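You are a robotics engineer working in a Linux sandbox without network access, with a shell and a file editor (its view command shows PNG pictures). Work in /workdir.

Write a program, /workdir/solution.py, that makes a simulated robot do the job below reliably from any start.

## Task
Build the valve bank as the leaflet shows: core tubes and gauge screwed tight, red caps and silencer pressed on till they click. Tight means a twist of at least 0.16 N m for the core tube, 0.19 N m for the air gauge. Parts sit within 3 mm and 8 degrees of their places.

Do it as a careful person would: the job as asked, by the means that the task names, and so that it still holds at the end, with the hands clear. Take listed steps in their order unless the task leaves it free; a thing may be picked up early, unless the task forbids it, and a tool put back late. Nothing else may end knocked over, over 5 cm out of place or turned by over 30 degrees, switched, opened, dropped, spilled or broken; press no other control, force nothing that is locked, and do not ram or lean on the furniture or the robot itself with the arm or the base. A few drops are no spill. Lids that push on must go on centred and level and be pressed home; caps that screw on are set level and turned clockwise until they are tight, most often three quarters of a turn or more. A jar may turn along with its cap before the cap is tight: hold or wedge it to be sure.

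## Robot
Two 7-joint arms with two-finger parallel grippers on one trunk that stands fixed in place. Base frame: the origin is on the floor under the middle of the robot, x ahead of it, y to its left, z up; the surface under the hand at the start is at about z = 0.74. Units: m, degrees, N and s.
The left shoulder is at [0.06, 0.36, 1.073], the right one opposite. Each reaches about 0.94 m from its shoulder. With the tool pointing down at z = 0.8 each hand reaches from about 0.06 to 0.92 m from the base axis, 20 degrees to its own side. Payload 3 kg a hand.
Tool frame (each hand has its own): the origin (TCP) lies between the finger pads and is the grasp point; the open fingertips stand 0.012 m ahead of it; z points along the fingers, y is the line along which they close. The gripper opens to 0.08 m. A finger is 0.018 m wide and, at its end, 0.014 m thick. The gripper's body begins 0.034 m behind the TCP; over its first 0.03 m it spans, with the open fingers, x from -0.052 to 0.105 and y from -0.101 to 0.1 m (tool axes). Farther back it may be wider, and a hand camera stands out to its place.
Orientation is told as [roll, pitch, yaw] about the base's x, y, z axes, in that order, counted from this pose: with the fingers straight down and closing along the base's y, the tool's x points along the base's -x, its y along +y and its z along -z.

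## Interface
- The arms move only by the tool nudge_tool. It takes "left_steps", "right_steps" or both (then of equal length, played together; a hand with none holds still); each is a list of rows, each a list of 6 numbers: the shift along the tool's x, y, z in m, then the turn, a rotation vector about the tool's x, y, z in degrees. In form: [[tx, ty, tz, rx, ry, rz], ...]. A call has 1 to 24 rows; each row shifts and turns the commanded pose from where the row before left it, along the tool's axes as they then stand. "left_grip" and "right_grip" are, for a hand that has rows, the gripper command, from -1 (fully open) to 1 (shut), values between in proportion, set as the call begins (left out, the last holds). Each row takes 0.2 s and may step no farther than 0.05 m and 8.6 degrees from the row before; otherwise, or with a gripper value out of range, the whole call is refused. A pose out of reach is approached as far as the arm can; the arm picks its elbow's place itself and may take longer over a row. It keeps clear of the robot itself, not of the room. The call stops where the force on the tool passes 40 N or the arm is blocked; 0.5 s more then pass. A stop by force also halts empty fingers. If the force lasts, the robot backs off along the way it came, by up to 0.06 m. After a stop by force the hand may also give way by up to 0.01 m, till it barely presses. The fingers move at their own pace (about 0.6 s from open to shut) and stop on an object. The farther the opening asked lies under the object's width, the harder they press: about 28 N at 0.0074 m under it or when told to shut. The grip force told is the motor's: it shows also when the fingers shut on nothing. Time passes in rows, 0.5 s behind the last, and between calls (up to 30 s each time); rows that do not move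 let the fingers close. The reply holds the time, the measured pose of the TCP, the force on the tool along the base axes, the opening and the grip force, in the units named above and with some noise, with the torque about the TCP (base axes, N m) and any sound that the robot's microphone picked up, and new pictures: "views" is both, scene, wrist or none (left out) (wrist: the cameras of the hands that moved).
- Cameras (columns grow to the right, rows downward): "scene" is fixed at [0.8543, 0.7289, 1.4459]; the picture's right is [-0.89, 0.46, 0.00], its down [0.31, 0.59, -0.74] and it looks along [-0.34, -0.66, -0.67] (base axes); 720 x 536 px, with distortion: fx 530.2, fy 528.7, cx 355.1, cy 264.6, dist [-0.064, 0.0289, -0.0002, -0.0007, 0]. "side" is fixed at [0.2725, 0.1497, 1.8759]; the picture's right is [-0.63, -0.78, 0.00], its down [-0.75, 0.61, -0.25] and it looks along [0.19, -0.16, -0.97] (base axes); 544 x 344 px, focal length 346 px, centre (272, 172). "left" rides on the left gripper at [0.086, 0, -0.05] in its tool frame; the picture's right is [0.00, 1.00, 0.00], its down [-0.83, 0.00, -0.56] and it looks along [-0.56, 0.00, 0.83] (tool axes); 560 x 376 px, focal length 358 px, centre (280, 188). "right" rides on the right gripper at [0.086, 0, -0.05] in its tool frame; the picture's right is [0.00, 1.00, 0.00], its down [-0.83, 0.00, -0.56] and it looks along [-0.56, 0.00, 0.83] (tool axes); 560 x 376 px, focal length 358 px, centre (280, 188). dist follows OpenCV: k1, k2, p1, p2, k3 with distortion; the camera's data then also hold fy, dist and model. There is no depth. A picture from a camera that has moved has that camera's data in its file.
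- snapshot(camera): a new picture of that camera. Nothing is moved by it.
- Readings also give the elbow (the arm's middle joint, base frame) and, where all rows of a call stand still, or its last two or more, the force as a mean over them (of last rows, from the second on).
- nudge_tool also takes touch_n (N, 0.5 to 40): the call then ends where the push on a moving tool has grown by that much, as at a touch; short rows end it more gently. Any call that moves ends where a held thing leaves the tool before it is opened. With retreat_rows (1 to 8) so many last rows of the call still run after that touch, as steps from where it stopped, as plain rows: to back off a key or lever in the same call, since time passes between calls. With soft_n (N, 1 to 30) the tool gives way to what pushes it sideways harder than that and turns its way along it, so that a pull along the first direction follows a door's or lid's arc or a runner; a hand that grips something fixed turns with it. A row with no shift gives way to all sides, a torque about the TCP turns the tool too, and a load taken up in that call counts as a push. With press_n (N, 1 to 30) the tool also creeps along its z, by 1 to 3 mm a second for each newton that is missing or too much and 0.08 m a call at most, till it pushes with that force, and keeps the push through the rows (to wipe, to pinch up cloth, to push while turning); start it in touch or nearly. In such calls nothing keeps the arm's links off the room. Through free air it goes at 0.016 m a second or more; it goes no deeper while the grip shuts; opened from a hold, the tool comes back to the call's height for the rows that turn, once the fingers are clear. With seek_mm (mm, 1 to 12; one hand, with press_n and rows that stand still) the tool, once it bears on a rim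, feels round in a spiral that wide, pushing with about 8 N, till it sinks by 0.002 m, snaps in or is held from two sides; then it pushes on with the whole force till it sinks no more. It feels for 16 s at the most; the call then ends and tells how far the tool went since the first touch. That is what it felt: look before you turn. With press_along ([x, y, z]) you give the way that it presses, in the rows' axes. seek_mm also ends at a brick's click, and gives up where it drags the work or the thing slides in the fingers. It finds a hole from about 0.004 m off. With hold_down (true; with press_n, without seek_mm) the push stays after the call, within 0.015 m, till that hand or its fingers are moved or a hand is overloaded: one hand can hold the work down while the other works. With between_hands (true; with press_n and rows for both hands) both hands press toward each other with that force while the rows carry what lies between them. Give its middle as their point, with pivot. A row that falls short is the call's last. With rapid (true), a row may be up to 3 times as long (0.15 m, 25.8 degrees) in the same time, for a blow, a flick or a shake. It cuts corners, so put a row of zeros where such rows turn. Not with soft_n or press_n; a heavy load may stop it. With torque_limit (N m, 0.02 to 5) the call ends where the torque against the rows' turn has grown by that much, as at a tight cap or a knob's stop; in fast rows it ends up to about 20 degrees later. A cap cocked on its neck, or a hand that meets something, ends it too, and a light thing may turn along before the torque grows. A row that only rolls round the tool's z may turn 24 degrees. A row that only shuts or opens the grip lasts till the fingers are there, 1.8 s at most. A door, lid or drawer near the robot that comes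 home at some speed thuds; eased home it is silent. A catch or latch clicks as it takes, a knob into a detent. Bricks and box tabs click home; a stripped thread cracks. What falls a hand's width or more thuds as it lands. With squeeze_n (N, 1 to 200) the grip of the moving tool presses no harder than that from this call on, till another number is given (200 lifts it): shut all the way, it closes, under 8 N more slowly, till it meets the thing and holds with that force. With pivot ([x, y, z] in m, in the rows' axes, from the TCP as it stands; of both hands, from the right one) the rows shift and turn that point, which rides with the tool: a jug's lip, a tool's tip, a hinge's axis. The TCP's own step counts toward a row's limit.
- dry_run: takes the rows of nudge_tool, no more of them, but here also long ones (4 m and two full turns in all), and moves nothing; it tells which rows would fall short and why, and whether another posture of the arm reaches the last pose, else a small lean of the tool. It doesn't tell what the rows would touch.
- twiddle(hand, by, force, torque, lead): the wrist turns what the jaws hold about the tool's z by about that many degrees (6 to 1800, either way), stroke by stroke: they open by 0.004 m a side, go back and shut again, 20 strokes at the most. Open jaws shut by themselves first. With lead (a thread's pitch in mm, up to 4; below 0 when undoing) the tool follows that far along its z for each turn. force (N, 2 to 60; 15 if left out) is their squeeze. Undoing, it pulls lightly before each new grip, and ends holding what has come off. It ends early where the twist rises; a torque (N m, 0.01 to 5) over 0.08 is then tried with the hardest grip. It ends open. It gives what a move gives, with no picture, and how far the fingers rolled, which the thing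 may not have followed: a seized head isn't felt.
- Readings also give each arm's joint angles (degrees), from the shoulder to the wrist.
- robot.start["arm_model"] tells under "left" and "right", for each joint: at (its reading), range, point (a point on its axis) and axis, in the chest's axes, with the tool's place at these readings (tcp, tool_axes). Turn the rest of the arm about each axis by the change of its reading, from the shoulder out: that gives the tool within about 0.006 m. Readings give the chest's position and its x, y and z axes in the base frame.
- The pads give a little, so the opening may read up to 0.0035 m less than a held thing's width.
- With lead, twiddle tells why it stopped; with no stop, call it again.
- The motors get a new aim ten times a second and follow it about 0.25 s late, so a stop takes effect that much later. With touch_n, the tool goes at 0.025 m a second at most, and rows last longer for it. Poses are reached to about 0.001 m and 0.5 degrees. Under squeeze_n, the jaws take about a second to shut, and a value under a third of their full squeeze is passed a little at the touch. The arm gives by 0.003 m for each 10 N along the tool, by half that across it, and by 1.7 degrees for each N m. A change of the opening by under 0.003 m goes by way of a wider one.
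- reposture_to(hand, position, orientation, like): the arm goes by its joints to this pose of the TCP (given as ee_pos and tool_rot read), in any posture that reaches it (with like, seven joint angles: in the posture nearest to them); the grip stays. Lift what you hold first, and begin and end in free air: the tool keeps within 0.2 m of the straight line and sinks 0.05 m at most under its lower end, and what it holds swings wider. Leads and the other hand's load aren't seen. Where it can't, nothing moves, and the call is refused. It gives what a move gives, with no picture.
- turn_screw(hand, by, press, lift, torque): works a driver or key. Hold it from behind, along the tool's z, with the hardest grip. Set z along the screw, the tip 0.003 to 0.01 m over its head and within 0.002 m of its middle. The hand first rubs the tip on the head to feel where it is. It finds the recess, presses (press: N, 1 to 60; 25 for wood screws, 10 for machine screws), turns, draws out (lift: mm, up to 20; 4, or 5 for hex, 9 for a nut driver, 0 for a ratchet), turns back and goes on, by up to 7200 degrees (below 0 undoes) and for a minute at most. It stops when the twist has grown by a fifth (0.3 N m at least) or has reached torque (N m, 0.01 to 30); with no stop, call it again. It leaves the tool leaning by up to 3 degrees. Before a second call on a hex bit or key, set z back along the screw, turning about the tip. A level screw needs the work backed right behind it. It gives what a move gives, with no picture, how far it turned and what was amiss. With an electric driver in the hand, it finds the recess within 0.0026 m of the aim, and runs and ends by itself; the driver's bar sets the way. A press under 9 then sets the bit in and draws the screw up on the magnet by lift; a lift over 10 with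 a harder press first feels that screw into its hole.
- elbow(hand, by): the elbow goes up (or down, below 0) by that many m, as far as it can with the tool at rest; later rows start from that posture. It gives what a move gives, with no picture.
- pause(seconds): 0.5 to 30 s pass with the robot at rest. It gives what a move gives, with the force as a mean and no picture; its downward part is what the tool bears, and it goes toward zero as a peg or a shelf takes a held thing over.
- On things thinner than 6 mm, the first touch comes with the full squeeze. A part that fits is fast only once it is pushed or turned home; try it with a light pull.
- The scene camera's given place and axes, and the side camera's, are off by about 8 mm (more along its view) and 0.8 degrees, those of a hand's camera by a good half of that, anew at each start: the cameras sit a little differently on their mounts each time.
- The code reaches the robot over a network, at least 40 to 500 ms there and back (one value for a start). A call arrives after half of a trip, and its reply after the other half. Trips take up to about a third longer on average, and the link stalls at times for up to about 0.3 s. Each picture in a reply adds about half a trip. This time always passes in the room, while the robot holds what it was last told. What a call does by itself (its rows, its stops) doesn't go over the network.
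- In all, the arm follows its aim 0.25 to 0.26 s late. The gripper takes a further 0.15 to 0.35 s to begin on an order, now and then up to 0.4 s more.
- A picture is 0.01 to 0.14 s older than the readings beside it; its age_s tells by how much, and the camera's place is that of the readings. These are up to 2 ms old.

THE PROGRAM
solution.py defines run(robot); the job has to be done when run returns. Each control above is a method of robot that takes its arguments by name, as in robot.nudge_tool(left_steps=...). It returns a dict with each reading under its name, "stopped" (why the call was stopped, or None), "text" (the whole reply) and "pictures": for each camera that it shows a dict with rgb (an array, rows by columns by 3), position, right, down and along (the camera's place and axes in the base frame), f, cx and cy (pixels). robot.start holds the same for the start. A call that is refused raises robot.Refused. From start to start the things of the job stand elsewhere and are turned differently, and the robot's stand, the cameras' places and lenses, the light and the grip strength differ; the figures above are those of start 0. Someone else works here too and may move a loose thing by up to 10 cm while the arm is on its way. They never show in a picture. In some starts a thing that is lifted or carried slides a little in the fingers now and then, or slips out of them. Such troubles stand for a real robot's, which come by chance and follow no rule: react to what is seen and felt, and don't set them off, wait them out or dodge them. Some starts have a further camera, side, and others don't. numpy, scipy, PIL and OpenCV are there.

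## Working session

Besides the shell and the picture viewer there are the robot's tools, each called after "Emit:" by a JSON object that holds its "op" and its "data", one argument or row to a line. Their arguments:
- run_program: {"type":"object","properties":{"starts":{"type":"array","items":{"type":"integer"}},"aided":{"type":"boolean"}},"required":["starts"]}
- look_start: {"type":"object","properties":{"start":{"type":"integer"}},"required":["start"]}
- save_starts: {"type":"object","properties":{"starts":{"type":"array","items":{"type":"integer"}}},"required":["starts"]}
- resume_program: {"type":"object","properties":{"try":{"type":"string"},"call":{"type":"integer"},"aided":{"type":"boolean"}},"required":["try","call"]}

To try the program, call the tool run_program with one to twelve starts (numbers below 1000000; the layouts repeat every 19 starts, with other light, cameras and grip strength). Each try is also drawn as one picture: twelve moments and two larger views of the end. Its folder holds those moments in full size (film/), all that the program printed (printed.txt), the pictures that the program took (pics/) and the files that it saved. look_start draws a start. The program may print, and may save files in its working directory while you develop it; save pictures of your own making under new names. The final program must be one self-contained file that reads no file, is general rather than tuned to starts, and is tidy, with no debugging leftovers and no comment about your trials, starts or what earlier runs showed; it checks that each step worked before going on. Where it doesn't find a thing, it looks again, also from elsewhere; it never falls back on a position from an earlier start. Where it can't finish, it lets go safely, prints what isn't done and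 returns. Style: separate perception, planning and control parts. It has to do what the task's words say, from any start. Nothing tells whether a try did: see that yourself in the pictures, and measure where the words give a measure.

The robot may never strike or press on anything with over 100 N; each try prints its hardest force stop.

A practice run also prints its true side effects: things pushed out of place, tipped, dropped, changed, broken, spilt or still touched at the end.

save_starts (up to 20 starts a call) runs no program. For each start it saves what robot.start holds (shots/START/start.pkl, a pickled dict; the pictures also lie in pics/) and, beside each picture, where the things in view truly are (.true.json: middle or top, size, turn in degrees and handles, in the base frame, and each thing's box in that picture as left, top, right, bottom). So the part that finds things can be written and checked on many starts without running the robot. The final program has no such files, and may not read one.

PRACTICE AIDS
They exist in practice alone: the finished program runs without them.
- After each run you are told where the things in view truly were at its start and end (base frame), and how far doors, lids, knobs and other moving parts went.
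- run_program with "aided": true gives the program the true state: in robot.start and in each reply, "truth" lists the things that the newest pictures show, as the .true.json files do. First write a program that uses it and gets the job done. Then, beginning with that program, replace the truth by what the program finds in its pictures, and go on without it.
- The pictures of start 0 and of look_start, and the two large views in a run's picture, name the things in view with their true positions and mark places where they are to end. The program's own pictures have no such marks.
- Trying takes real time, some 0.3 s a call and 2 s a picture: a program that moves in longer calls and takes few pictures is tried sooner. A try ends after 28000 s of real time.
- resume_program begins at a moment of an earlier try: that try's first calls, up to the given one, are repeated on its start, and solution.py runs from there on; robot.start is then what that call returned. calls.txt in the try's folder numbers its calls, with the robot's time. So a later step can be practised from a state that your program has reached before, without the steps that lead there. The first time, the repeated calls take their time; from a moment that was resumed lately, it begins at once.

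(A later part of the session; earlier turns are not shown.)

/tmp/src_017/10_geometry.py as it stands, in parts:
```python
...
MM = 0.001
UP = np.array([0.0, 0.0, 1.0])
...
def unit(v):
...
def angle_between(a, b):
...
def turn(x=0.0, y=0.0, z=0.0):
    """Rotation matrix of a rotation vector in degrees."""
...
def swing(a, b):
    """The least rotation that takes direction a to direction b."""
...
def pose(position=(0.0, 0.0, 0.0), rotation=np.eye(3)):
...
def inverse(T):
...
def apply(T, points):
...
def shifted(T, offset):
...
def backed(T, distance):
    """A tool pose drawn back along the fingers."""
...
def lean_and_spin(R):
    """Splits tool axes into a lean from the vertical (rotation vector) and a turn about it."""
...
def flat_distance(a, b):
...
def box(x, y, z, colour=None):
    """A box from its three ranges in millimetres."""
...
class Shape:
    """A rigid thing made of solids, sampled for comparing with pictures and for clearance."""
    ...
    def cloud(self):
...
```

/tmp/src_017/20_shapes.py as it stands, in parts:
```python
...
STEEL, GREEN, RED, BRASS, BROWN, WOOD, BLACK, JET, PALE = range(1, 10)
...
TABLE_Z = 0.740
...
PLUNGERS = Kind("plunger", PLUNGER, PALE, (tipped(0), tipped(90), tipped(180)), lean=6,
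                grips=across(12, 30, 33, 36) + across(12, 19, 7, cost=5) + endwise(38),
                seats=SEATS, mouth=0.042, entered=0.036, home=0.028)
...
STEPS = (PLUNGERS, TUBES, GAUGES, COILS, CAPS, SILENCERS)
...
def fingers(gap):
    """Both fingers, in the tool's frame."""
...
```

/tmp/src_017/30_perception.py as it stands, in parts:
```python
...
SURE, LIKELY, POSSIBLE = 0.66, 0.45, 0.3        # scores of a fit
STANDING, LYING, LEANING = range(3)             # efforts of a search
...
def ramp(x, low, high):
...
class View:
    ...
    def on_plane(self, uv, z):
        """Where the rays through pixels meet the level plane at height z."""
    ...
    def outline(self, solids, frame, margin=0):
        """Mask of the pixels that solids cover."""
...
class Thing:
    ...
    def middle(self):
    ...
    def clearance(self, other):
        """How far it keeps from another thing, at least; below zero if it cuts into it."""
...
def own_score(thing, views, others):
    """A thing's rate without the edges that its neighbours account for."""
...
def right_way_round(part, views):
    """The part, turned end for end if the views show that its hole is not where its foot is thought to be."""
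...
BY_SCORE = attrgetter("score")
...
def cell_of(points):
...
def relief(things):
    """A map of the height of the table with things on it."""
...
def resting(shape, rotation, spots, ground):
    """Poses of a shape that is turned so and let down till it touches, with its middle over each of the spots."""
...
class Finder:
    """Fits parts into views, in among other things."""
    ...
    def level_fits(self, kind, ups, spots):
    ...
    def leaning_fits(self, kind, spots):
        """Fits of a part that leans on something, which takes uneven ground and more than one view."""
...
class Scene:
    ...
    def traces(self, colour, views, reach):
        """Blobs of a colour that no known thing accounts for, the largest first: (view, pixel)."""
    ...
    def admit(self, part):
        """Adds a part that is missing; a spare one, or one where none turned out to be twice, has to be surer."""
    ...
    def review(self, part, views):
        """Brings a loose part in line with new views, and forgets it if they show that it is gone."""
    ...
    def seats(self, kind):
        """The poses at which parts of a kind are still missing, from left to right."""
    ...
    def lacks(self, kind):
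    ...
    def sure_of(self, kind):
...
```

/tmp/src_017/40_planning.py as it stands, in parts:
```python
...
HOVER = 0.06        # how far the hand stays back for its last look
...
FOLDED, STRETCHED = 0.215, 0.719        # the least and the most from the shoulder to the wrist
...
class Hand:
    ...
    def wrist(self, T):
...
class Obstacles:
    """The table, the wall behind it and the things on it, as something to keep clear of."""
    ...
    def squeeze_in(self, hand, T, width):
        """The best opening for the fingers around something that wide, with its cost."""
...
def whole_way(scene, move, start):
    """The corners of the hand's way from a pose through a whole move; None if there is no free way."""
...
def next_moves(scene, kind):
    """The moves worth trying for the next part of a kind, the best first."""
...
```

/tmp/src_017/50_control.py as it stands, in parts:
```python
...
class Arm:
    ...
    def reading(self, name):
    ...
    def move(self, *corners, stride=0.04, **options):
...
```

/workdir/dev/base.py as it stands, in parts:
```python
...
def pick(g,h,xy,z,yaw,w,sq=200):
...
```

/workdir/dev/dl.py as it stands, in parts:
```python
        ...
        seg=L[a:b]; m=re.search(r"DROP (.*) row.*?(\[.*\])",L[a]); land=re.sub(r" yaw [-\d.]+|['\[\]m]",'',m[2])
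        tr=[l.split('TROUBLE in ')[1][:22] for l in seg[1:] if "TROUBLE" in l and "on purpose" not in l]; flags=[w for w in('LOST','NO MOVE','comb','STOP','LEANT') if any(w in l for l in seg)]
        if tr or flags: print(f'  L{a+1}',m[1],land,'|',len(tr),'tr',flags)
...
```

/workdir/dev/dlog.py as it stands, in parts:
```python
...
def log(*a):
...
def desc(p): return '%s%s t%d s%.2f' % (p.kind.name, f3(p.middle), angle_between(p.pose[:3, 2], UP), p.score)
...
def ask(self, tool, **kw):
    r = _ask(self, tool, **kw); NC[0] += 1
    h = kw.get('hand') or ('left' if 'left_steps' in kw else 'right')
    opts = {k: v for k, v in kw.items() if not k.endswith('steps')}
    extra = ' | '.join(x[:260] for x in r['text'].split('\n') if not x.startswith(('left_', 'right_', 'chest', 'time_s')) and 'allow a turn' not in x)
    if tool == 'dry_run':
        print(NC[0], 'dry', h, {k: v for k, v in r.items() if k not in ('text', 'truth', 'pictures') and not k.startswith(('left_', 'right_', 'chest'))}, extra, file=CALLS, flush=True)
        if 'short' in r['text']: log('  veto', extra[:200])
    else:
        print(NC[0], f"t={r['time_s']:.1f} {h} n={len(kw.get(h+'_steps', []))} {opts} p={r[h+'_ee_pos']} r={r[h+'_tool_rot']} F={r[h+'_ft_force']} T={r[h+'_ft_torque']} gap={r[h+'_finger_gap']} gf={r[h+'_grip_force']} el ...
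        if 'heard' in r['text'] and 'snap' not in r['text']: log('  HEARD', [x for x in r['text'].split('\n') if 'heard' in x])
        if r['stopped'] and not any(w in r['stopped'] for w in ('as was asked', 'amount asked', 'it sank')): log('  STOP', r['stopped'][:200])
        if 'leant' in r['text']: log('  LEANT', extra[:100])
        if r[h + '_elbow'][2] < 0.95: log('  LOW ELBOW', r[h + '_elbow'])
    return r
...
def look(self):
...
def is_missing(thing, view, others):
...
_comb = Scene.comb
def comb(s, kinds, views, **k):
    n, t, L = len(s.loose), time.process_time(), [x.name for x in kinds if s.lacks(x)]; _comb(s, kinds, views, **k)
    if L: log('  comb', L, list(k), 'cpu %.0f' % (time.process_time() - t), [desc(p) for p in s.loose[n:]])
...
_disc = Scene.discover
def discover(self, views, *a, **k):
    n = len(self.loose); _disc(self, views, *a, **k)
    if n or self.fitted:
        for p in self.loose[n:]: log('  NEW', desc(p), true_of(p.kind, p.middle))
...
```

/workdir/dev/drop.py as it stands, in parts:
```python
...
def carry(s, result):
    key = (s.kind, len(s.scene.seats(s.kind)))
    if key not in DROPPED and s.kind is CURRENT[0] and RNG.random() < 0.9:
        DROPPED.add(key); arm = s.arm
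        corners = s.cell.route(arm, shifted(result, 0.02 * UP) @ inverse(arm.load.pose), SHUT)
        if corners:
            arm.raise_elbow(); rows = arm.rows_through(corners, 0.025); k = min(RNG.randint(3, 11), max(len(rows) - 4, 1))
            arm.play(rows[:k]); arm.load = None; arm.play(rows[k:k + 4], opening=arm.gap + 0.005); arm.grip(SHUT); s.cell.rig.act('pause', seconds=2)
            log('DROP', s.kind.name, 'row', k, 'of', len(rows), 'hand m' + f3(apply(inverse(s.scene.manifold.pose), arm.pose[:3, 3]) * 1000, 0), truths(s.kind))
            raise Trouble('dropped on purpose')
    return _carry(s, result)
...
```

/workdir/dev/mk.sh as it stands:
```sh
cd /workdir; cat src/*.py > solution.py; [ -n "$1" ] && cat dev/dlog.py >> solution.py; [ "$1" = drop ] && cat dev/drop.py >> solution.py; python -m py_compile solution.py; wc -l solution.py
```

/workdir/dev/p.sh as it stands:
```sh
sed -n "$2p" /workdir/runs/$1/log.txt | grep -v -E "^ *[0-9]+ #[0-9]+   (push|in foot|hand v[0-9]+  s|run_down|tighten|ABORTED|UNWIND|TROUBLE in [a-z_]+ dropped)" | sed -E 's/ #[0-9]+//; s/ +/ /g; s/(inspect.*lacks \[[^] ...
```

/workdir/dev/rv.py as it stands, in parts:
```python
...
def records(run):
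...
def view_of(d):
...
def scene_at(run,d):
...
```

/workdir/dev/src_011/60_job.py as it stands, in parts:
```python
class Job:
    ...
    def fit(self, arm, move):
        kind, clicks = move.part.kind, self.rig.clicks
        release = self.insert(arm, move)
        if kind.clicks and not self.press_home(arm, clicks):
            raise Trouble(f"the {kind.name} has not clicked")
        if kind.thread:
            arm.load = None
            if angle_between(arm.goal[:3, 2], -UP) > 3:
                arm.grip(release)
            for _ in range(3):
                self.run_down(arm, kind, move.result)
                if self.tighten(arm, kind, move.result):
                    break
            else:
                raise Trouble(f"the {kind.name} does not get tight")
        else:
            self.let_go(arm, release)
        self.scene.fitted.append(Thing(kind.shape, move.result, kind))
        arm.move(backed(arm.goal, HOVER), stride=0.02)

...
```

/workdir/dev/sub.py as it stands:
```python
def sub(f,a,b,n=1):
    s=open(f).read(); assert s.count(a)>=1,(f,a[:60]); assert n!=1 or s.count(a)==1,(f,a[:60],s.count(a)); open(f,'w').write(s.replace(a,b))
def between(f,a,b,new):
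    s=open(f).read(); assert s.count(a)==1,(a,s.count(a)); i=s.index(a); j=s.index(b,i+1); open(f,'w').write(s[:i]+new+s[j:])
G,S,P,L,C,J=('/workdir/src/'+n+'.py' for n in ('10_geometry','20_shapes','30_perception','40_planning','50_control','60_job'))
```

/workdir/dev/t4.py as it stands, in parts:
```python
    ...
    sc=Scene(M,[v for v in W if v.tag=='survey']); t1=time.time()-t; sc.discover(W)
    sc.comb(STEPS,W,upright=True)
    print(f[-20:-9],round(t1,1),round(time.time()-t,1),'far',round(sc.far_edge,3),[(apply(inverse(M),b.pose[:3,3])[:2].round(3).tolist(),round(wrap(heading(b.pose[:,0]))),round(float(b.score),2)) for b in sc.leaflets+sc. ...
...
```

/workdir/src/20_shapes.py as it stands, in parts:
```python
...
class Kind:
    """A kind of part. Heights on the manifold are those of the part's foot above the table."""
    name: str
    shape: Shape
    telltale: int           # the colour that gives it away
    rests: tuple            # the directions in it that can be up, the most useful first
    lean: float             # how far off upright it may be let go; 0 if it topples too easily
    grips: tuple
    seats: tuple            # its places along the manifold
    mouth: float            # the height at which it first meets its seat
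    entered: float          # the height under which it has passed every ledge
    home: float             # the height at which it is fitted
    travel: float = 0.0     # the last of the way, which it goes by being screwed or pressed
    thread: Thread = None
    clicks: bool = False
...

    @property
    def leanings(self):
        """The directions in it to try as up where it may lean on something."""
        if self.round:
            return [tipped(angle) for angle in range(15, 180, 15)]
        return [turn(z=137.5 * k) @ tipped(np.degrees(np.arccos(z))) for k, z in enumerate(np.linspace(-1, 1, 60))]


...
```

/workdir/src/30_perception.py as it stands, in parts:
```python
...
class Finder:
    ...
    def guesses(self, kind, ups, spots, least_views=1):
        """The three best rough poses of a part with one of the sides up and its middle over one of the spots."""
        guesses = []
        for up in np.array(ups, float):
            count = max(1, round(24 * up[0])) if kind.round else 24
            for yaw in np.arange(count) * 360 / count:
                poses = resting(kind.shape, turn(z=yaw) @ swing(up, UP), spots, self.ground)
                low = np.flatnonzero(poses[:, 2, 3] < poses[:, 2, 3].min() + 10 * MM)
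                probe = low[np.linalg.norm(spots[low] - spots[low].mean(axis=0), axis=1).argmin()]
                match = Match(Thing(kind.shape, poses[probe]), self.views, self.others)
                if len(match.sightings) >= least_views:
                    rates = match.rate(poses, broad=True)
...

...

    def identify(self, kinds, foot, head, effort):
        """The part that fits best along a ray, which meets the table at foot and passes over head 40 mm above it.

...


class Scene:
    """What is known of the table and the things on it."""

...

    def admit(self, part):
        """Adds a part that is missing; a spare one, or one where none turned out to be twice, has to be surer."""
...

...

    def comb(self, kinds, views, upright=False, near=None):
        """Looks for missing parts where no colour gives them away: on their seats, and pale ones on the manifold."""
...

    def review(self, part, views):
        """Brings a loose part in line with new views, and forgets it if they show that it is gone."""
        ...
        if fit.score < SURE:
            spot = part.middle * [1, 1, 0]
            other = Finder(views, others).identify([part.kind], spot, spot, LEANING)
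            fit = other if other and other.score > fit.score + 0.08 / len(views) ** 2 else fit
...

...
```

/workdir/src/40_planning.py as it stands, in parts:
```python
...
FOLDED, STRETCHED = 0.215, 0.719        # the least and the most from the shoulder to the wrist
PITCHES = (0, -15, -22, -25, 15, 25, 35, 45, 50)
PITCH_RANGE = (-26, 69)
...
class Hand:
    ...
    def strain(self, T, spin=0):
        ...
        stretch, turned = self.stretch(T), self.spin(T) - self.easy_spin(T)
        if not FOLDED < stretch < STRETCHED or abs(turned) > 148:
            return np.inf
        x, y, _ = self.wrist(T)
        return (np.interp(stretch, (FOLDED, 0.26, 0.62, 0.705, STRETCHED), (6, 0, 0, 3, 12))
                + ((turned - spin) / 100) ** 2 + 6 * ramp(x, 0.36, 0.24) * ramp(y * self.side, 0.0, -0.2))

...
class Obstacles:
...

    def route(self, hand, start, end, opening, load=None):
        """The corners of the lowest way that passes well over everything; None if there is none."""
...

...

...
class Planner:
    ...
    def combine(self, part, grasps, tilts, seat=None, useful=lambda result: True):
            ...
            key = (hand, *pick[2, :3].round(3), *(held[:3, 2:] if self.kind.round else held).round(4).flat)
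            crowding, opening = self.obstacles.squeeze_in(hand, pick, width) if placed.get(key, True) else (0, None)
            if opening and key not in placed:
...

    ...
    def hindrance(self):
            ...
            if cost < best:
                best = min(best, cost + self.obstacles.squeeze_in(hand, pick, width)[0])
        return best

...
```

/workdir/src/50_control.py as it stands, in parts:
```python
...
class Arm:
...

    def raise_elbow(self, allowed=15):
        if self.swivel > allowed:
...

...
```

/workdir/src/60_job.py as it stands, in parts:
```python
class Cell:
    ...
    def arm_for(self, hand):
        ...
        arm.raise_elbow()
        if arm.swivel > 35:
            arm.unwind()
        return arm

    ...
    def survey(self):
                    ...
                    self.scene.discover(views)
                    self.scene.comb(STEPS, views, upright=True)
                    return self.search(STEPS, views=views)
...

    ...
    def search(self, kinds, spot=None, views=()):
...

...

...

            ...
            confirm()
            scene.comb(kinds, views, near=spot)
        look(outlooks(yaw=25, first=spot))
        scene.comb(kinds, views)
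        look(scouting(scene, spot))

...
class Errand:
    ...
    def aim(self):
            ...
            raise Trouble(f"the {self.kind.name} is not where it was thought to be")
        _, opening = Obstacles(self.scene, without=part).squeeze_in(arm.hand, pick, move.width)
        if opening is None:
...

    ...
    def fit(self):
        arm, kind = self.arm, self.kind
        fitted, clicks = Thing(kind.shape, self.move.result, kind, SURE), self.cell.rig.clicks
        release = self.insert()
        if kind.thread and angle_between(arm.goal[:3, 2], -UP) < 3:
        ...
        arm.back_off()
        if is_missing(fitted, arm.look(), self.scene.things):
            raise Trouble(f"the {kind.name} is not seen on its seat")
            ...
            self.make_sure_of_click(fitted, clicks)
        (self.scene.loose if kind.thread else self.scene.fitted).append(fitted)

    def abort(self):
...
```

View /workdir/view/a.png

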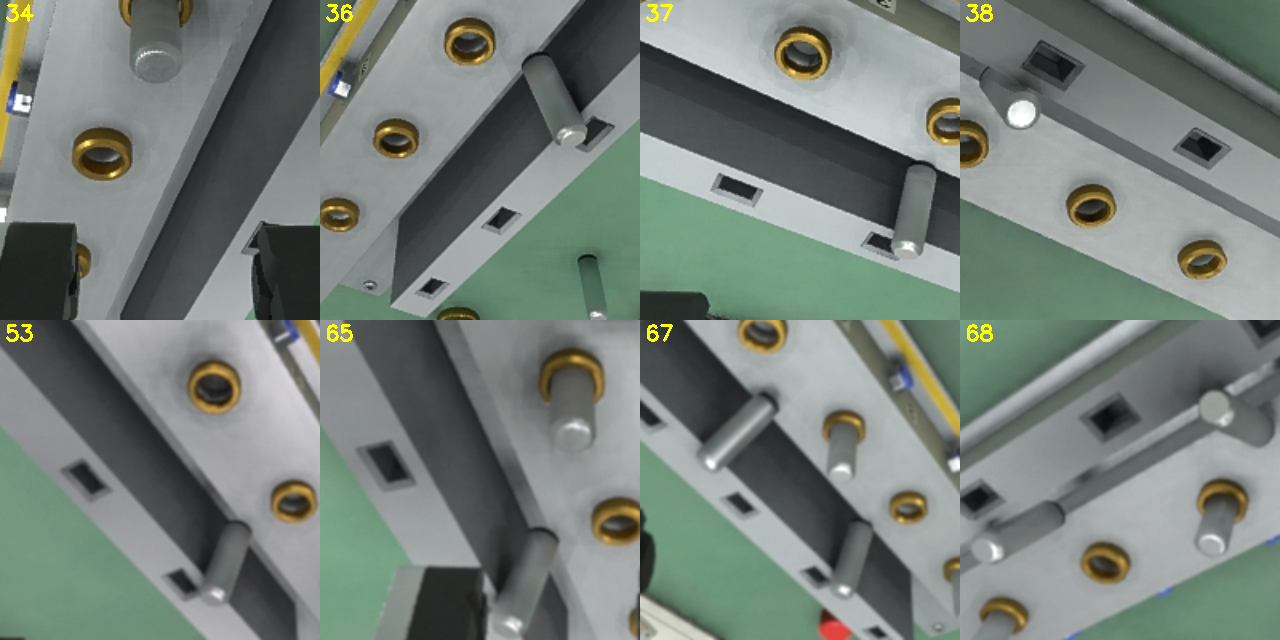

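```bash
cd /workdir && python - <<'E'
exec(open('/workdir/dev/sub.py').read())
sub(P,'''        """The three best rough poses of a part with one of the sides up and its middle over one of the spots."""''',
'''        """The three best rough poses of a part with one of the sides up and its middle over one of the spots.

        What is hidden of it is judged for a pose that rests at about the spots' height."""''')
sub(P,'''                poses = resting(kind.shape, turn(z=yaw) @ swing(up, UP), spots, self.ground)
                low = np.flatnonzero(poses[:, 2, 3] < poses[:, 2, 3].min() + 10 * MM)
                probe = low[np.linalg.norm(spots[low] - spots[low].mean(axis=0), axis=1).argmin()]
''','''                poses = resting(kind.shape, turn(z=yaw) @ swing(up, UP), spots, self.ground)
                off = abs(poses[:, 2, 3] + (kind.shape.corners @ up).min() - spots[:, 2])
                level = np.flatnonzero(off < off.min() + 10 * MM)
                probe = level[np.linalg.norm(spots[level] - spots[level].mean(axis=0), axis=1).argmin()]
''')
between(P,'    def identify(self','class Scene:','''    def fits(self, regions, effort):
        """Fits of parts in regions, each a kind and spots.

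        It tries standing parts first and, till one is sure and as far as the effort allows, lying and leaning ones."""
        fits = []
        for stage in range(effort + 1):
            for kind, spots in regions:
                if stage == LEANING:
                    fits += self.leaning_fits(kind, spots)
                else:
                    fits += self.level_fits(kind, kind.rests[:1] if stage == STANDING else kind.rests[1:], spots)
            if any(fit.score > SURE for fit in fits):
                break
        return sorted(fits, key=BY_SCORE, reverse=True)

    def identify(self, kinds, start, end, effort):
        """The part that fits best with its middle over about a level line; None if none does."""
        along, regions = unit((end - start + 1e-6) * [1, 1, 0]), []
        for kind in kinds:
            step = min(3.5 * MM, kind.shape.radius / 7)
            offsets = itertools.product(np.arange(-5 * step, flat_distance(start, end) + 5 * step, step),
                                        np.arange(-5, 6) * step)
            regions.append((kind, start + np.array([a * along + b * np.cross(UP, along) for a, b in offsets])))
        fits = self.fits(regions, effort)
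        return right_way_round(fits[0], self.views) if fits else None


''')
between(P,'    def discover(self','    def admit(self','''    def line_of_sight(self, view, pixel):
        """The ends of the line over which a part at a pixel must be, on the table or on top of the valve bank."""
        bank = relief([self.manifold, *self.fitted])
        level = next((z for z in TABLE_Z + np.arange(0.1, 0.045, -0.004)
                      if bank[cell_of(view.on_plane(pixel, z))] >= z), TABLE_Z)
        return view.on_plane(pixel, level), view.on_plane(pixel, level + 0.04)

    def discover(self, views, wanted=STEPS, reach=0.55, fresh=slice(None)):
        """Adds the new parts that plainly stand in the fresh views, then searches harder for missing ones."""
        for thorough, colour in itertools.product((False, True), (JET, RED, BRASS, BROWN, PALE)):
            kinds = [kind for kind in STEPS if kind.telltale == colour or {kind.telltale, colour} == {BRASS, BROWN}]
            if thorough:
                kinds = [kind for kind in kinds if kind in wanted and self.lacks(kind)]
            tried = []
            for view, (u, v) in self.traces(colour, views[fresh], reach) if kinds else []:
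                start, end = self.line_of_sight(view, (u, v))
                if any(flat_distance((start + end) / 2, spot) < 0.0125 for spot in tried) or any(
                        view.outline(part.shape.solids, part.pose, margin=2)[v, u] for part in self.loose
                        if part.kind in kinds and flat_distance(end, part.middle) < 0.1):
                    continue
                effort = STANDING if not thorough else LEANING if len(tried) < 4 else LYING
                tried.append((start + end) / 2)
                part = Finder(views, self.things).identify(kinds, start, end, effort)
                if part and (thorough or part.score > SURE):
                    self.admit(part)
                if thorough and all(self.sure_of(kind) for kind in kinds):
                    break

''')
between(P,'    def comb(self','    def review(self','''    def comb(self, kinds, views, effort, near=None):
        """Looks for missing parts where no colour gives them away: on their seats, and pale ones on the manifold."""
        tile = np.array([(x, y, 0) for x, y in itertools.product(np.arange(-5, 6) * 2.7 * MM, repeat=2)])
        tiles = [apply(self.manifold.pose, tile + (x, y, 0))
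                 for x, y in itertools.product(np.arange(-0.048, 0.08, 0.027), np.arange(-0.2, 0.21, 0.027))]
        tiles = [spots for spots in tiles if near is None or flat_distance(spots.mean(axis=0), near) < 0.11]
        for kind in filter(self.lacks, kinds):
            fits = [Thing(kind.shape, shifted(seat, kind.travel * UP), kind) for seat in self.seats(kind)]
            fits = [replace(fit, score=own_score(fit, views, self.things)) for fit in fits]
            if kind.telltale == PALE:
                fits += Finder(views, self.things).fits([(kind, spots) for spots in tiles], effort)
            for fit in sorted(fits, key=BY_SCORE, reverse=True):
                if all(fit.clearance(other) > -3 * MM for other in self.loose):
                    self.admit(fit)

''')
sub(P,"            spot = part.middle * [1, 1, 0]\n","            spot = np.append(part.middle[:2], part.cloud[:, 2].min())\n")
sub(J,"self.scene.comb(STEPS, views, upright=True)","self.scene.comb(STEPS, views, STANDING)")
sub(J,"scene.comb(kinds, views, near=spot)","scene.comb(kinds, views, LYING, near=spot)")
sub(J,"        scene.comb(kinds, views)\n","        scene.comb(kinds, views, LEANING)\n")
# planning
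sub(L,'''        if not FOLDED < stretch < STRETCHED or abs(turned) > 148:
            return np.inf
        x, y, _ = self.wrist(T)
        return (np.interp(stretch, (FOLDED, 0.26, 0.62, 0.705, STRETCHED), (6, 0, 0, 3, 12))
                + ((turned - spin) / 100) ** 2 + 6 * ramp(x, 0.36, 0.24) * ramp(y * self.side, 0.0, -0.2))''',
'''        from_trunk = np.hypot(*backed(T, 0.207 + HOVER)[:2, 3])
        if not FOLDED < stretch < STRETCHED or abs(turned) > 148 or from_trunk < TRUNK:
            return np.inf
        x, y, _ = self.wrist(T)
        return (np.interp(stretch, (FOLDED, 0.26, 0.62, 0.705, STRETCHED), (6, 0, 0, 3, 12))
                + ((turned - spin) / 100) ** 2 + 6 * ramp(x, 0.36, 0.24) * ramp(y * self.side, 0.0, -0.2)
                + 4 * ramp(from_trunk, TRUNK + 0.08, TRUNK))''')
sub(L,"PITCHES = (0,","TRUNK = 0.24        # how far the back of the hand has to stay from the robot's axis\nPITCHES = (0,")
sub(L,'''    def route(self, hand, start, end, opening, load=None):''','''    def reach_for(self, hand, T, width):
        """The same for taking hold of something, which has to be alone between the fingers."""
        cost, opening = self.squeeze_in(hand, T, width)
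        alone = opening and self.clearance(jaws(opening), T, floor=0) > 0
        return (cost, opening) if alone else (np.inf, None)

    def route(self, hand, start, end, opening, load=None):''')
sub(L,"best = min(best, cost + self.obstacles.squeeze_in(hand, pick, width)[0])","best = min(best, cost + self.obstacles.reach_for(hand, pick, width)[0])")
sub(L,"self.obstacles.squeeze_in(hand, pick, width) if placed","self.obstacles.reach_for(hand, pick, width) if placed")
sub(J,"Obstacles(self.scene, without=part).squeeze_in(arm.hand, pick, move.width)","Obstacles(self.scene, without=part).reach_for(arm.hand, pick, move.width)")
open(S,'a').write('''

@cache
def jaws(gap):
    """The space between the fingers."""
    return Shape(box((-9.5, 9.5), (-gap / MM / 2, gap / MM / 2), (-34, 12)))
''')
sub(C,'''    def raise_elbow(self''','''    @property
    def contorted(self):
        """Whether the elbow hangs out to the side or the shoulder has flipped over."""
        return self.swivel > 35 or abs(self.reading("joint angles")[[0, 2]]).max() > 95

    def raise_elbow(self''')
sub(J,"        if arm.swivel > 35:\n","        if arm.contorted:\n")
sub(J,'''        fitted, clicks = Thing(kind.shape, self.move.result, kind, SURE), self.cell.rig.clicks
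''','''        fitted, clicks = Thing(kind.shape, self.move.result, kind), self.cell.rig.clicks
        started = Thing(kind.shape, shifted(fitted.pose, kind.travel * UP), kind, SURE)
''')
sub(J,'''        if is_missing(fitted, arm.look(), self.scene.things):''','''        if is_missing(started if kind.thread else fitted, arm.look(), self.scene.things):''')
sub(J,'''        (self.scene.loose if kind.thread else self.scene.fitted).append(fitted)
''','''        if kind.thread:
            self.scene.loose.append(started)
        else:
            self.scene.fitted.append(fitted)
''')
D='/workdir/dev/dlog.py'
sub(D,"def comb(s, kinds, views, **k):","def comb(s, kinds, views, effort, **k):"); sub(D,"_comb(s, kinds, views, **k)","_comb(s, kinds, views, effort, **k)")
sub('/workdir/dev/t4.py',"sc.comb(STEPS,W,upright=True)","sc.comb(STEPS,W,STANDING)")
sub(D,"        if 'leant' in","        if tool == 'nudge_tool' and 'out of reach' in r['text']: log('  SHORT', extra[:160])\n        if 'leant' in")
E
cat > dev/d3.py <<'E'
# d3.py RUN n... : comb for plungers with full effort
import sys,time
A=sys.argv[:]; __name__='x'; exec(open('/workdir/dev/rv.py').read())
R=records(A[1]); ns=[int(n) for n in A[2:]]; V=[view_of(R[n]) for n in ns]; sc=scene_at(A[1],R[ns[0]])
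t=time.process_time(); f=Finder.fits
def fits(s,*a):
    r=f(s,*a); print([ (apply(inverse(sc.manifold.pose),p.middle)*1000).round().tolist()+[round(angle_between(p.pose[:3,2],UP)),round(p.score,2)] for p in r[:8]]); return r
Finder.fits=fits
n=len(sc.loose); sc.comb([PLUNGERS],V,LEANING); print('cpu %.0f'%(time.process_time()-t),[desc(p) for p in sc.loose[n:]])
for m in itertools.islice(next_moves(sc,PLUNGERS),2): print(desc(m.part),m.hand.name,m.pick[:3,3].round(3),lean_and_spin(m.pick[:3,:3]),m.opening,m.seated,m.rough,'way',bool(whole_way(sc,m,m.hand.parked)))
E
W=150 sh dev/p.sh 017_start140 221,226 | grep inspect; python dev/d3.py 017_start142 67 68 69 2>&1 | sed 's/np.float64//g' | cut -c1-400
```

```text
2202 inspect (0.619 -0.040) v[158, 159, 160] lacks ['cap']
[[34.0, 33.0, 53.0, 16, (0.54)], [28.0, -63.0, 55.0, 33, (0.52)], [26.0, -64.0, 55.0, 26, (0.47)], [29.0, 33.0, 55.0, 0, (0.43)], [29.0, 33.0, 55.0, 0, (0.43)], [29.0, 33.0, 55.0, 0, (0.43)], [32.0, 32.0, 53.0, 12, (0.42)], [32.0, -63.0, 57.0, 32, (0.36)]]
cpu 199 ['plunger[0.7017 0.0131 0.7925] t16 s0.54', 'plunger[ 0.6961 -0.0833  0.7945] t33 s0.52']
plunger[0.7017 0.0131 0.7925] t16 s0.54 left [0.707 0.013 0.815] (array([0., 0., 0.]), (2.1130304367149932)) 0.028 False False way True
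plunger[0.7017 0.0131 0.7925] t16 s0.54 right [0.707 0.013 0.815] (array([0., 0., 0.]), (2.1130304367149932)) 0.028 False False way True
```

```bash
cd /workdir && python dev/d1.py 017_start140 cap 158 159 160 | uniq; python dev/t4.py 1 4 2>&1 | cut -c1-200; grep -c "" runs/017_start140/log.txt; W=170 sh dev/p.sh 017_start140 227,251 | grep -v -E "check|comb" | head -14
```

```text
cpu 1 ['cap[ 0.6684 -0.0452  0.824 ] t0 s0.93']
009_start21 3.3 15.5 far 1.044 [([0.224, 0.045], -10, 0.82), ([-0.035, 0.32], 0, 1.02), ([-0.035, -0.32], 0, 1.04)]
   ['0.71/1.0', '0.76/0.7', '0.78/0.5', '0.74/1.2'] ['?0.93@[ 0.68  -0.501  0.759] t0', '?0.82@[0.679 0.151 0.762] t0']
   missed []
   MB 302 18
009_start29 1.7 23.5 far 1.122 [([0.239, 0.103], 1, 0.91), ([-0.035, 0.32], 0, 1.09), ([-0.16, -0.225], 1, 1.06)]
   ['0.74/0.6', '0.75/0.4', '0.56/0.6', '0.55/0.8'] ['?0.76@[0.687 0.492 0.762] t0', '?0.88@[ 0.453 -0.11   0.761] t90']
   missed []
   MB 313 18
300
2352 MOVE cap(0.7939 0.0444 0.7470) t0 s1.01 left [0.793 0.045 0.756 y-40 p-15] o0.040 -> [0.430 0.002 0.756 y-90 p-15] TABLE c3.8 
2359 aim v185 corr (-0.2 0.4) s0.99 TRUE d=(0.3 0.2 0.0) tilt 0 yaw -165.0
2382 set cap(0.4301 0.0013 0.7470) t0 s0.99 TRUE d=(2.9 -1.3 -0.0) tilt 0 yaw 145.0 
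2399 inspect (0.430 0.001) v[186, 187, 188] lacks ['cap']
2417 NEW cap(0.7557 -0.0513 0.7520) t90 s0.70 TRUE d=(-87.7 6.3 73.0) tilt 0 yaw 143.0
2425 MOVE cap(0.7557 -0.0513 0.7520) t90 s0.70 right [0.755 -0.051 0.758 y172 p0] o0.040 -> [0.430 -0.099 0.758 y90 p0] TABLE c0.5 
2434 GONE cap(0.7557 -0.0513 0.7520) t90 s0.70 
2434 aim v192 corr (0.0 0.0) cap(0.7557 -0.0513 0.7520) t90 s0.70 TRUE d=(-87.7 6.3 73.0) tilt 0 yaw 143.0
2434 TROUBLE in aim the cap is not where it was thought to be
2459 inspect (0.755 -0.051) v[193, 194, 195] lacks ['cap']
2598 MOVE cap(0.4333 0.0000 0.7470) t0 s1.01 right [0.433 0.000 0.754 y90 p0] o0.040 -> [0.618 0.020 0.836 y90 p0] seat c0.0 
2604 aim v220 corr (0.2 -0.4) s1.02 TRUE d=(-0.5 0.4 -0.0) tilt 0 yaw 145.0
2630 MOVE cap(0.9244 -0.3536 0.7470) t0 s0.78 right [0.921 -0.354 0.757 y180 p35] o0.040 -> [0.430 0.003 0.757 y90 p35] TABLE c8.7 
2640 aim v223 corr (0.4 0.2) s1.09 TRUE d=(0.2 0.4 0.0) tilt 0 yaw -132.0
```

```bash
cd /workdir && sed -i "s/raise Trouble('dropped on purpose')/raise Trouble('dop')/" dev/drop.py && cat >> dev/drop.py <<'E'
_print = print
def print(*a, **k):
    if k or 'Trying again' not in str(a[0]): _print(*a, **k)
E
sed -i 's/"on purpose" not in l/" dop" not in l/' dev/dl.py; sh dev/mk.sh drop
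```

```text
2284 solution.py
```

Emit:
{"op": "run_program", "data": {
  "starts": [144,145,146,147,148],
  "aided": true
}}

```text
start 144: the program ran to its end; ended at 2983 s after 1635 calls; force stops 0; side effects: none; picture: runs/018_start144/film.png
truly, at the start (base frame, m): valve plunger middle [0.524, 0.357, 0.759], turned 61.0 degrees; valve coil middle [0.704, 0.377, 0.757], turned 32.0 degrees; valve plunger middle [0.625, 0.428, 0.759], turned -115.0 degrees; valve coil middle [0.739, 0.084, 0.757], turned -25.0 degrees; valve plunger middle [0.53, -0.392, 0.759], turned 129.0 degrees; valve coil middle [0.479, 0.079, 0.757], turned 30.0 degrees; valve plunger middle [0.721, 0.015, 0.759], turned 29.0 degrees; valve coil middle [0.733, -0.341, 0.757], turned -107.0 degrees; core tube middle [0.834, 0.372, 0.767], turned -90.0 degrees; coil cap middle [0.572, 0.501, 0.747], turned -48.0 degrees; core tube middle [0.735, 0.216, 0.767], turned 166.0 degrees; coil cap middle [0.845, 0.305, 0.747], turned 48.0 degrees; core tube middle [0.771, -0.044, 0.767], turned 148.0 degrees; coil cap middle [0.782, -0.402, 0.747], turned 53.0 degrees; core tube middle [0.717, -0.491, 0.767], turned 148.0 degrees; coil cap middle [0.772, -0.121, 0.747], turned -94.0 degrees
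truly, at the end (base frame, m): valve coil middle [0.64, 0.12, 0.805], turned -90.0 degrees; valve coil middle [0.64, 0.0, 0.805], turned -90.0 degrees; valve coil middle [0.64, 0.06, 0.805], turned -90.0 degrees; valve coil middle [0.64, -0.06, 0.805], turned -90.0 degrees; core tube middle [0.618, 0.12, 0.803], turned -117.0 degrees; coil cap middle [0.618, 0.12, 0.83], turned -117.0 degrees; coil cap middle [0.618, 0.06, 0.83], turned -132.0 degrees; coil cap middle [0.618, -0.06, 0.83], turned 109.0 degrees; coil cap middle [0.618, 0.0, 0.83], turned -116.0 degrees; air gauge middle [0.618, -0.12, 0.788], turned 69.0 degrees; exhaust silencer middle [0.618, 0.18, 0.786], turned -60.0 degrees; plunger block middle [0.583, 0.35, 0.751], turned -90.0 degrees; plunger block middle [0.583, -0.29, 0.751], turned -90.0 degrees
The valve bank is built.

start 145: the program ran to its end; ended at 2941 s after 1576 calls; force stops 0; side effects: none; picture: runs/018_start145/film.png
truly, at the start (base frame, m): valve plunger middle [0.629, 0.419, 0.759], turned -61.0 degrees; valve coil middle [0.437, 0.239, 0.757], turned 27.0 degrees; valve plunger middle [0.655, 0.173, 0.759], turned -52.0 degrees; valve coil middle [0.717, 0.009, 0.757], turned -72.0 degrees; valve plunger middle [0.697, -0.116, 0.759], turned 134.0 degrees; valve coil middle [0.618, -0.271, 0.757], turned 72.0 degrees; valve plunger middle [0.63, -0.518, 0.759], turned 126.0 degrees; valve coil middle [0.392, -0.245, 0.757], turned -64.0 degrees; core tube middle [0.691, 0.452, 0.767], turned 29.0 degrees; coil cap middle [0.881, 0.322, 0.747], turned 21.0 degrees; core tube middle [0.671, 0.285, 0.767], turned 157.0 degrees; coil cap middle [0.575, 0.427, 0.747], turned -118.0 degrees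; core tube middle [0.66, -0.342, 0.767], turned 78.0 degrees; coil cap middle [0.591, -0.382, 0.747], turned 134.0 degrees; core tube middle [0.624, -0.455, 0.767], turned 91.0 degrees; coil cap middle [0.764, -0.265, 0.747], turned 82.0 degrees
truly, at the end (base frame, m): valve coil middle [0.59, 0.07, 0.805], turned -90.0 degrees; valve coil middle [0.59, -0.05, 0.805], turned -91.0 degrees; valve coil middle [0.59, 0.011, 0.805], turned -90.0 degrees; valve coil middle [0.59, -0.11, 0.805], turned -90.0 degrees; coil cap middle [0.568, 0.01, 0.83], turned -79.0 degrees; coil cap middle [0.568, 0.07, 0.83], turned -166.0 degrees; coil cap middle [0.568, -0.11, 0.83], turned -157.0 degrees; coil cap middle [0.568, -0.05, 0.83], turned 162.0 degrees; air gauge middle [0.568, -0.17, 0.788], turned -90.0 degrees; exhaust silencer middle [0.568, 0.13, 0.786], turned 121.0 degrees; plunger block middle [0.533, -0.34, 0.751], turned -90.0 degrees; plunger block middle [0.532, 0.301, 0.751], turned -90.0 degrees
The valve bank is built.

start 146: the program ran to its end; ended at 3500 s after 1704 calls; force stops 0; side effects: none; picture: runs/018_start146/film.png
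truly, at the start (base frame, m): valve plunger middle [0.525, 0.498, 0.759], turned 67.0 degrees; valve coil middle [0.594, 0.593, 0.757], turned 45.0 degrees; valve plunger middle [0.718, 0.403, 0.746], turned -177.0 degrees; valve coil middle [0.676, 0.346, 0.757], turned 46.0 degrees; valve plunger middle [0.764, 0.041, 0.759], turned -116.0 degrees; valve coil middle [0.683, -0.139, 0.757], turned -35.0 degrees; valve plunger middle [0.665, -0.274, 0.759], turned 28.0 degrees; valve coil middle [0.658, -0.352, 0.757], turned 179.0 degrees; core tube middle [0.786, 0.186, 0.767], turned -123.0 degrees; coil cap middle [0.719, 0.453, 0.747], turned -76.0 degrees; core tube middle [0.745, 0.601, 0.767], turned 73.0 degrees; coil cap middle [0.78, 0.516, 0.747], turned -16.0 degrees; core tube middle [0.401, -0.304, 0.767], turned 132.0 degrees; coil cap middle [0.831, -0.347, 0.747], turned -8.0 degrees; core tube middle [0.71, -0.266, 0.767], turned 55.0 degrees; coil cap middle [0.494, -0.154, 0.747], turned -168.0 degrees
truly, at the end (base frame, m): valve coil middle [0.64, 0.17, 0.805], turned -90.0 degrees; valve coil middle [0.64, 0.11, 0.805], turned -90.0 degrees; valve coil middle [0.64, 0.05, 0.805], turned -90.0 degrees; valve coil middle [0.64, -0.01, 0.805], turned -90.0 degrees; core tube middle [0.618, 0.17, 0.803], turned -53.0 degrees; coil cap middle [0.618, 0.11, 0.83], turned -150.0 degrees; coil cap middle [0.618, 0.17, 0.83], turned -90.0 degrees; core tube middle [0.618, -0.01, 0.803], turned 1.0 degrees; coil cap middle [0.618, -0.01, 0.83], turned -149.0 degrees; coil cap middle [0.618, 0.05, 0.83], turned -148.0 degrees; air gauge middle [0.618, -0.07, 0.788], turned -5.0 degrees; exhaust silencer middle [0.618, 0.23, 0.786], turned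 -180.0 degrees; plunger block middle [0.583, 0.4, 0.751], turned -90.0 degrees
The valve bank is built.

start 147: the program ran to its end; ended at 4375 s after 2111 calls; force stops 0; side effects: none; picture: runs/018_start147/film.png
truly, at the start (base frame, m): valve plunger middle [0.761, 0.417, 0.759], turned 149.0 degrees; valve coil middle [0.631, 0.465, 0.757], turned -179.0 degrees; valve plunger middle [0.505, 0.054, 0.759], turned 59.0 degrees; valve coil middle [0.387, 0.098, 0.757], turned -20.0 degrees; valve plunger middle [0.456, 0.046, 0.759], turned -39.0 degrees; valve coil middle [0.617, -0.264, 0.757], turned -83.0 degrees; valve plunger middle [0.655, -0.367, 0.759], turned 172.0 degrees; valve coil middle [0.424, -0.075, 0.757], turned -6.0 degrees; core tube middle [0.716, 0.166, 0.767], turned 33.0 degrees; coil cap middle [0.493, 0.501, 0.747], turned -2.0 degrees; core tube middle [0.563, 0.416, 0.767], turned 95.0 degrees; coil cap middle [0.778, 0.365, 0.747], turned 20.0 degrees; core tube middle [0.688, -0.185, 0.767], turned -130.0 degrees; coil cap middle [0.606, -0.384, 0.747], turned 142.0 degrees; core tube middle [0.764, -0.419, 0.767], turned -85.0 degrees; coil cap middle [0.573, -0.578, 0.747], turned -152.0 degrees
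truly, at the end (base frame, m): valve coil middle [0.59, 0.01, 0.805], turned -89.0 degrees; valve coil middle [0.59, 0.07, 0.805], turned -90.0 degrees; valve coil middle [0.59, -0.11, 0.805], turned -90.0 degrees; valve coil middle [0.59, -0.05, 0.805], turned -90.0 degrees; core tube middle [0.568, 0.07, 0.803], turned 163.0 degrees; coil cap middle [0.568, 0.07, 0.83], turned -62.0 degrees; core tube middle [0.568, 0.01, 0.803], turned -18.0 degrees; coil cap middle [0.568, 0.01, 0.83], turned 17.0 degrees; core tube middle [0.568, -0.05, 0.803], turned 27.0 degrees; coil cap middle [0.568, -0.05, 0.83], turned 127.0 degrees; core tube middle [0.568, -0.11, 0.803], turned 40.0 degrees; coil cap middle [0.568, -0.11, 0.83], turned -76.0 degrees; air gauge middle [0.568, -0.17, 0.788], turned 28.0 degrees; exhaust silencer middle [0.568, 0.13, 0.786], turned -60.0 degrees; plunger block middle [0.533, -0.34, 0.751], turned -90.0 degrees; plunger block middle [0.532, 0.3, 0.751], turned -90.0 degrees
The valve bank is built.

start 148: the program ran to its end; ended at 3786 s after 1721 calls; force stops 0; side effects: none; picture: runs/018_start148/film.png
truly, at the start (base frame, m): valve plunger middle [0.705, 0.153, 0.759], turned 132.0 degrees; valve coil middle [0.43, 0.255, 0.757], turned 147.0 degrees; valve plunger middle [0.504, -0.023, 0.759], turned 162.0 degrees; valve coil middle [0.362, -0.006, 0.757], turned -3.0 degrees; valve plunger middle [0.763, -0.397, 0.759], turned 137.0 degrees; valve coil middle [0.698, -0.233, 0.757], turned -158.0 degrees; valve plunger middle [0.536, -0.173, 0.767], turned 67.0 degrees; valve coil middle [0.657, -0.532, 0.757], turned -141.0 degrees; core tube middle [0.778, 0.292, 0.767], turned 173.0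 degrees; coil cap middle [0.601, 0.392, 0.747], turned -59.0 degrees; core tube middle [0.6, 0.261, 0.767], turned 167.0 degrees; coil cap middle [0.705, 0.209, 0.747], turned 154.0 degrees; core tube middle [0.38, -0.315, 0.767], turned -51.0 degrees; coil cap middle [0.761, -0.313, 0.747], turned -163.0 degrees; core tube middle [0.704, -0.361, 0.767], turned 46.0 degrees; coil cap middle [0.682, -0.431, 0.747], turned 55.0 degrees
truly, at the end (base frame, m): valve coil middle [0.59, -0.04, 0.805], turned -90.0 degrees; valve coil middle [0.59, 0.02, 0.805], turned -90.0 degrees; valve coil middle [0.59, -0.1, 0.805], turned -90.0 degrees; valve coil middle [0.59, -0.16, 0.805], turned -90.0 degrees; core tube middle [0.568, 0.02, 0.803], turned -82.0 degrees; coil cap middle [0.568, 0.02, 0.83], turned -150.0 degrees; core tube middle [0.568, -0.04, 0.803], turned 14.0 degrees; coil cap middle [0.568, -0.04, 0.83], turned 114.0 degrees; core tube middle [0.568, -0.1, 0.803], turned 137.0 degrees; coil cap middle [0.568, -0.16, 0.83], turned -112.0 degrees; core tube middle [0.568, -0.16, 0.803], turned -149.0 degrees; coil cap middle [0.568, -0.1, 0.83], turned 41.0 degrees; air gauge middle [0.568, -0.22, 0.788], turned 2.0 degrees; exhaust silencer middle [0.568, 0.08, 0.786], turned -166.0 degrees; plunger block middle [0.533, -0.39, 0.751], turned -90.0 degrees; plunger block middle [0.533, 0.251, 0.751], turned -90.0 degrees
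The valve bank is built.
```

```bash
cd /workdir; python dev/dl.py $(ls runs | grep ^018) | cut -c1-200; grep -H -E "LOST|LEANT|STOP|SHORT|Traceback|TAMP|SLID|MISSING|LOW" runs/018_*/log.txt | sed 's/runs.018_start//; s/.log.txt//; s/the commanded.*//' | cut -c1-170; grep -c UNWIND runs/018_*/log.txt
```

```text
== 018_start144 ['2983 #1603 END cpu 556 MB 332 clicks 5']
  L81 core tube (146 -479 12) tilt 101 | 1 tr ['STOP']
  L169 coil (117 19 14) tilt 90 | 1 tr []
  L257 cap (102 -108 7) tilt 0 | 1 tr []
  L300 silencer (-57 168 8) tilt 92 | 1 tr ['STOP']
  ok plun:90 plun:90 plun:90 plun:90 core:101 core:101 air :0 coil:0 coil:0 cap:0 cap:0 cap:0
== 018_start145 ['2941 #1550 END cpu 396 MB 326 clicks 5']
  L5 plunger (8 240 6) tilt 90 | 1 tr ['STOP']
  L76 core tube (74 -267 61) tilt 0 | 1 tr ['STOP']
  L279 silencer (-3 231 8) tilt 92 | 1 tr ['STOP']
  ok plun:90 plun:90 core:101 core:101 core:101 coil:0 coil:90 coil:90 cap:0 cap:0
== 018_start146 ['3500 #1672 END cpu 440 MB 331 clicks 5']
  L71 plunger (203 -21 6) tilt 90 | 3 tr ['NO MOVE']
  L140 core tube (-199 -312 12) tilt 101 | 2 tr ['STOP']
  L216 coil (48 333 17) tilt 0 | 1 tr ['STOP']
  L256 coil (65 -212 17) tilt 0 | 1 tr []
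  ok plun:90 plun:90 plun:90 core:101 core:0 air :0 coil:0 cap:0 cap:0 cap:0 cap:180 sile:92
== 018_start147 ['4375 #2075 END cpu 2978 MB 332 clicks 5']
  L21 plunger (32 3 14) tilt 90 | 0 tr ['comb']
  L35 plunger (32 3 14) tilt 90, (-124 -178 6) tilt 90 | 0 tr ['LOST', 'NO MOVE', 'comb']
  L87 core tube (-72 121 12) tilt 101 | 1 tr []
  L167 coil (230 407 18) tilt 90 | 1 tr []
  L196 coil (38 -134 46) tilt 76 | 1 tr []
  L247 cap (245 382 7) tilt 0, (23 -214 12) tilt 84 | 0 tr ['comb']
  L300 cap (244 381 7) tilt 0 | 0 tr ['NO MOVE']
  ok plun:90 core:101 core:101 core:101 air :0 coil:90 coil:0 cap:0 cap:0 sile:92
== 018_start148 ['3786 #1689 END cpu 942 MB 332 clicks 5']
  L25 plunger (-64 -11 6) tilt 90 | 1 tr []
  L54 plunger (-178 -179 6) tilt 90 | 2 tr ['STOP']
  L130 core tube (-66 78 12) tilt 101 | 1 tr []
  L180 air gauge (66 -361 20) tilt 0 | 1 tr ['STOP']
  ok plun:90 plun:0 core:100 core:101 coil:90 coil:0 coil:0 cap:0 cap:84 cap:0 cap:0 sile:93
144: 931 #509   STOP stopped in row 13 (left hand): the held thing left the tool; 
144:1720 #962   hand v132 SLID (0.0 -0.0 -5.3) (-0 -0 -0) s0.82 gap 0.0404 TRUE d=(0.7 0.5 -0.0) tilt 0 yaw -116.0
144:2889 #1561   STOP stopped in row 24 (left hand): the held thing left the tool; 
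145: 216 #130   STOP stopped in row 20 (right hand): the held thing left the tool; 
145: 886 #456   STOP stopped in row 9 (right hand): the held thing left the tool; 
145:2846 #1506   STOP stopped in row 20 (left hand): the held thing left the tool; 
146:1904 #854   STOP stopped in row 10 (right hand): the held thing left the tool; 
146:2615 #1219   STOP stopped in row 7 (left hand): the held thing left the tool; 
147:1670 #745 LOST plunger harness [] ['m(32 3 14) tilt 90 yaw -180.0']
148: 989 #405   STOP stopped in row 1 (right hand): the held thing left the tool; 
148:1039 #428   SHORT right hand out of reach, approached as far as the arm can: row 6 (row 6: the arm can't take that pose from this posture; short by 0.021 m and 0.0 de
148:1480 #615   SHORT left hand out of reach, approached as far as the arm can: row 4 (row 4: the arm would meet the other arm; short by 0.008 m and 0.0 degrees)
148:2447 #1058   STOP stopped in row 8 (right hand): the held thing left the tool; 
148:3126 #1381   hand v185 SLID (0.0 0.0 -2.0) (0 -0 0) s0.49 gap 0.0226 TRUE d=(-0.5 -1.1 0.5) tilt 0 yaw -150.0
runs/018_start144/log.txt:1
runs/018_start145/log.txt:1
runs/018_start146/log.txt:4
runs/018_start147/log.txt:5
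runs/018_start148/log.txt:4
```

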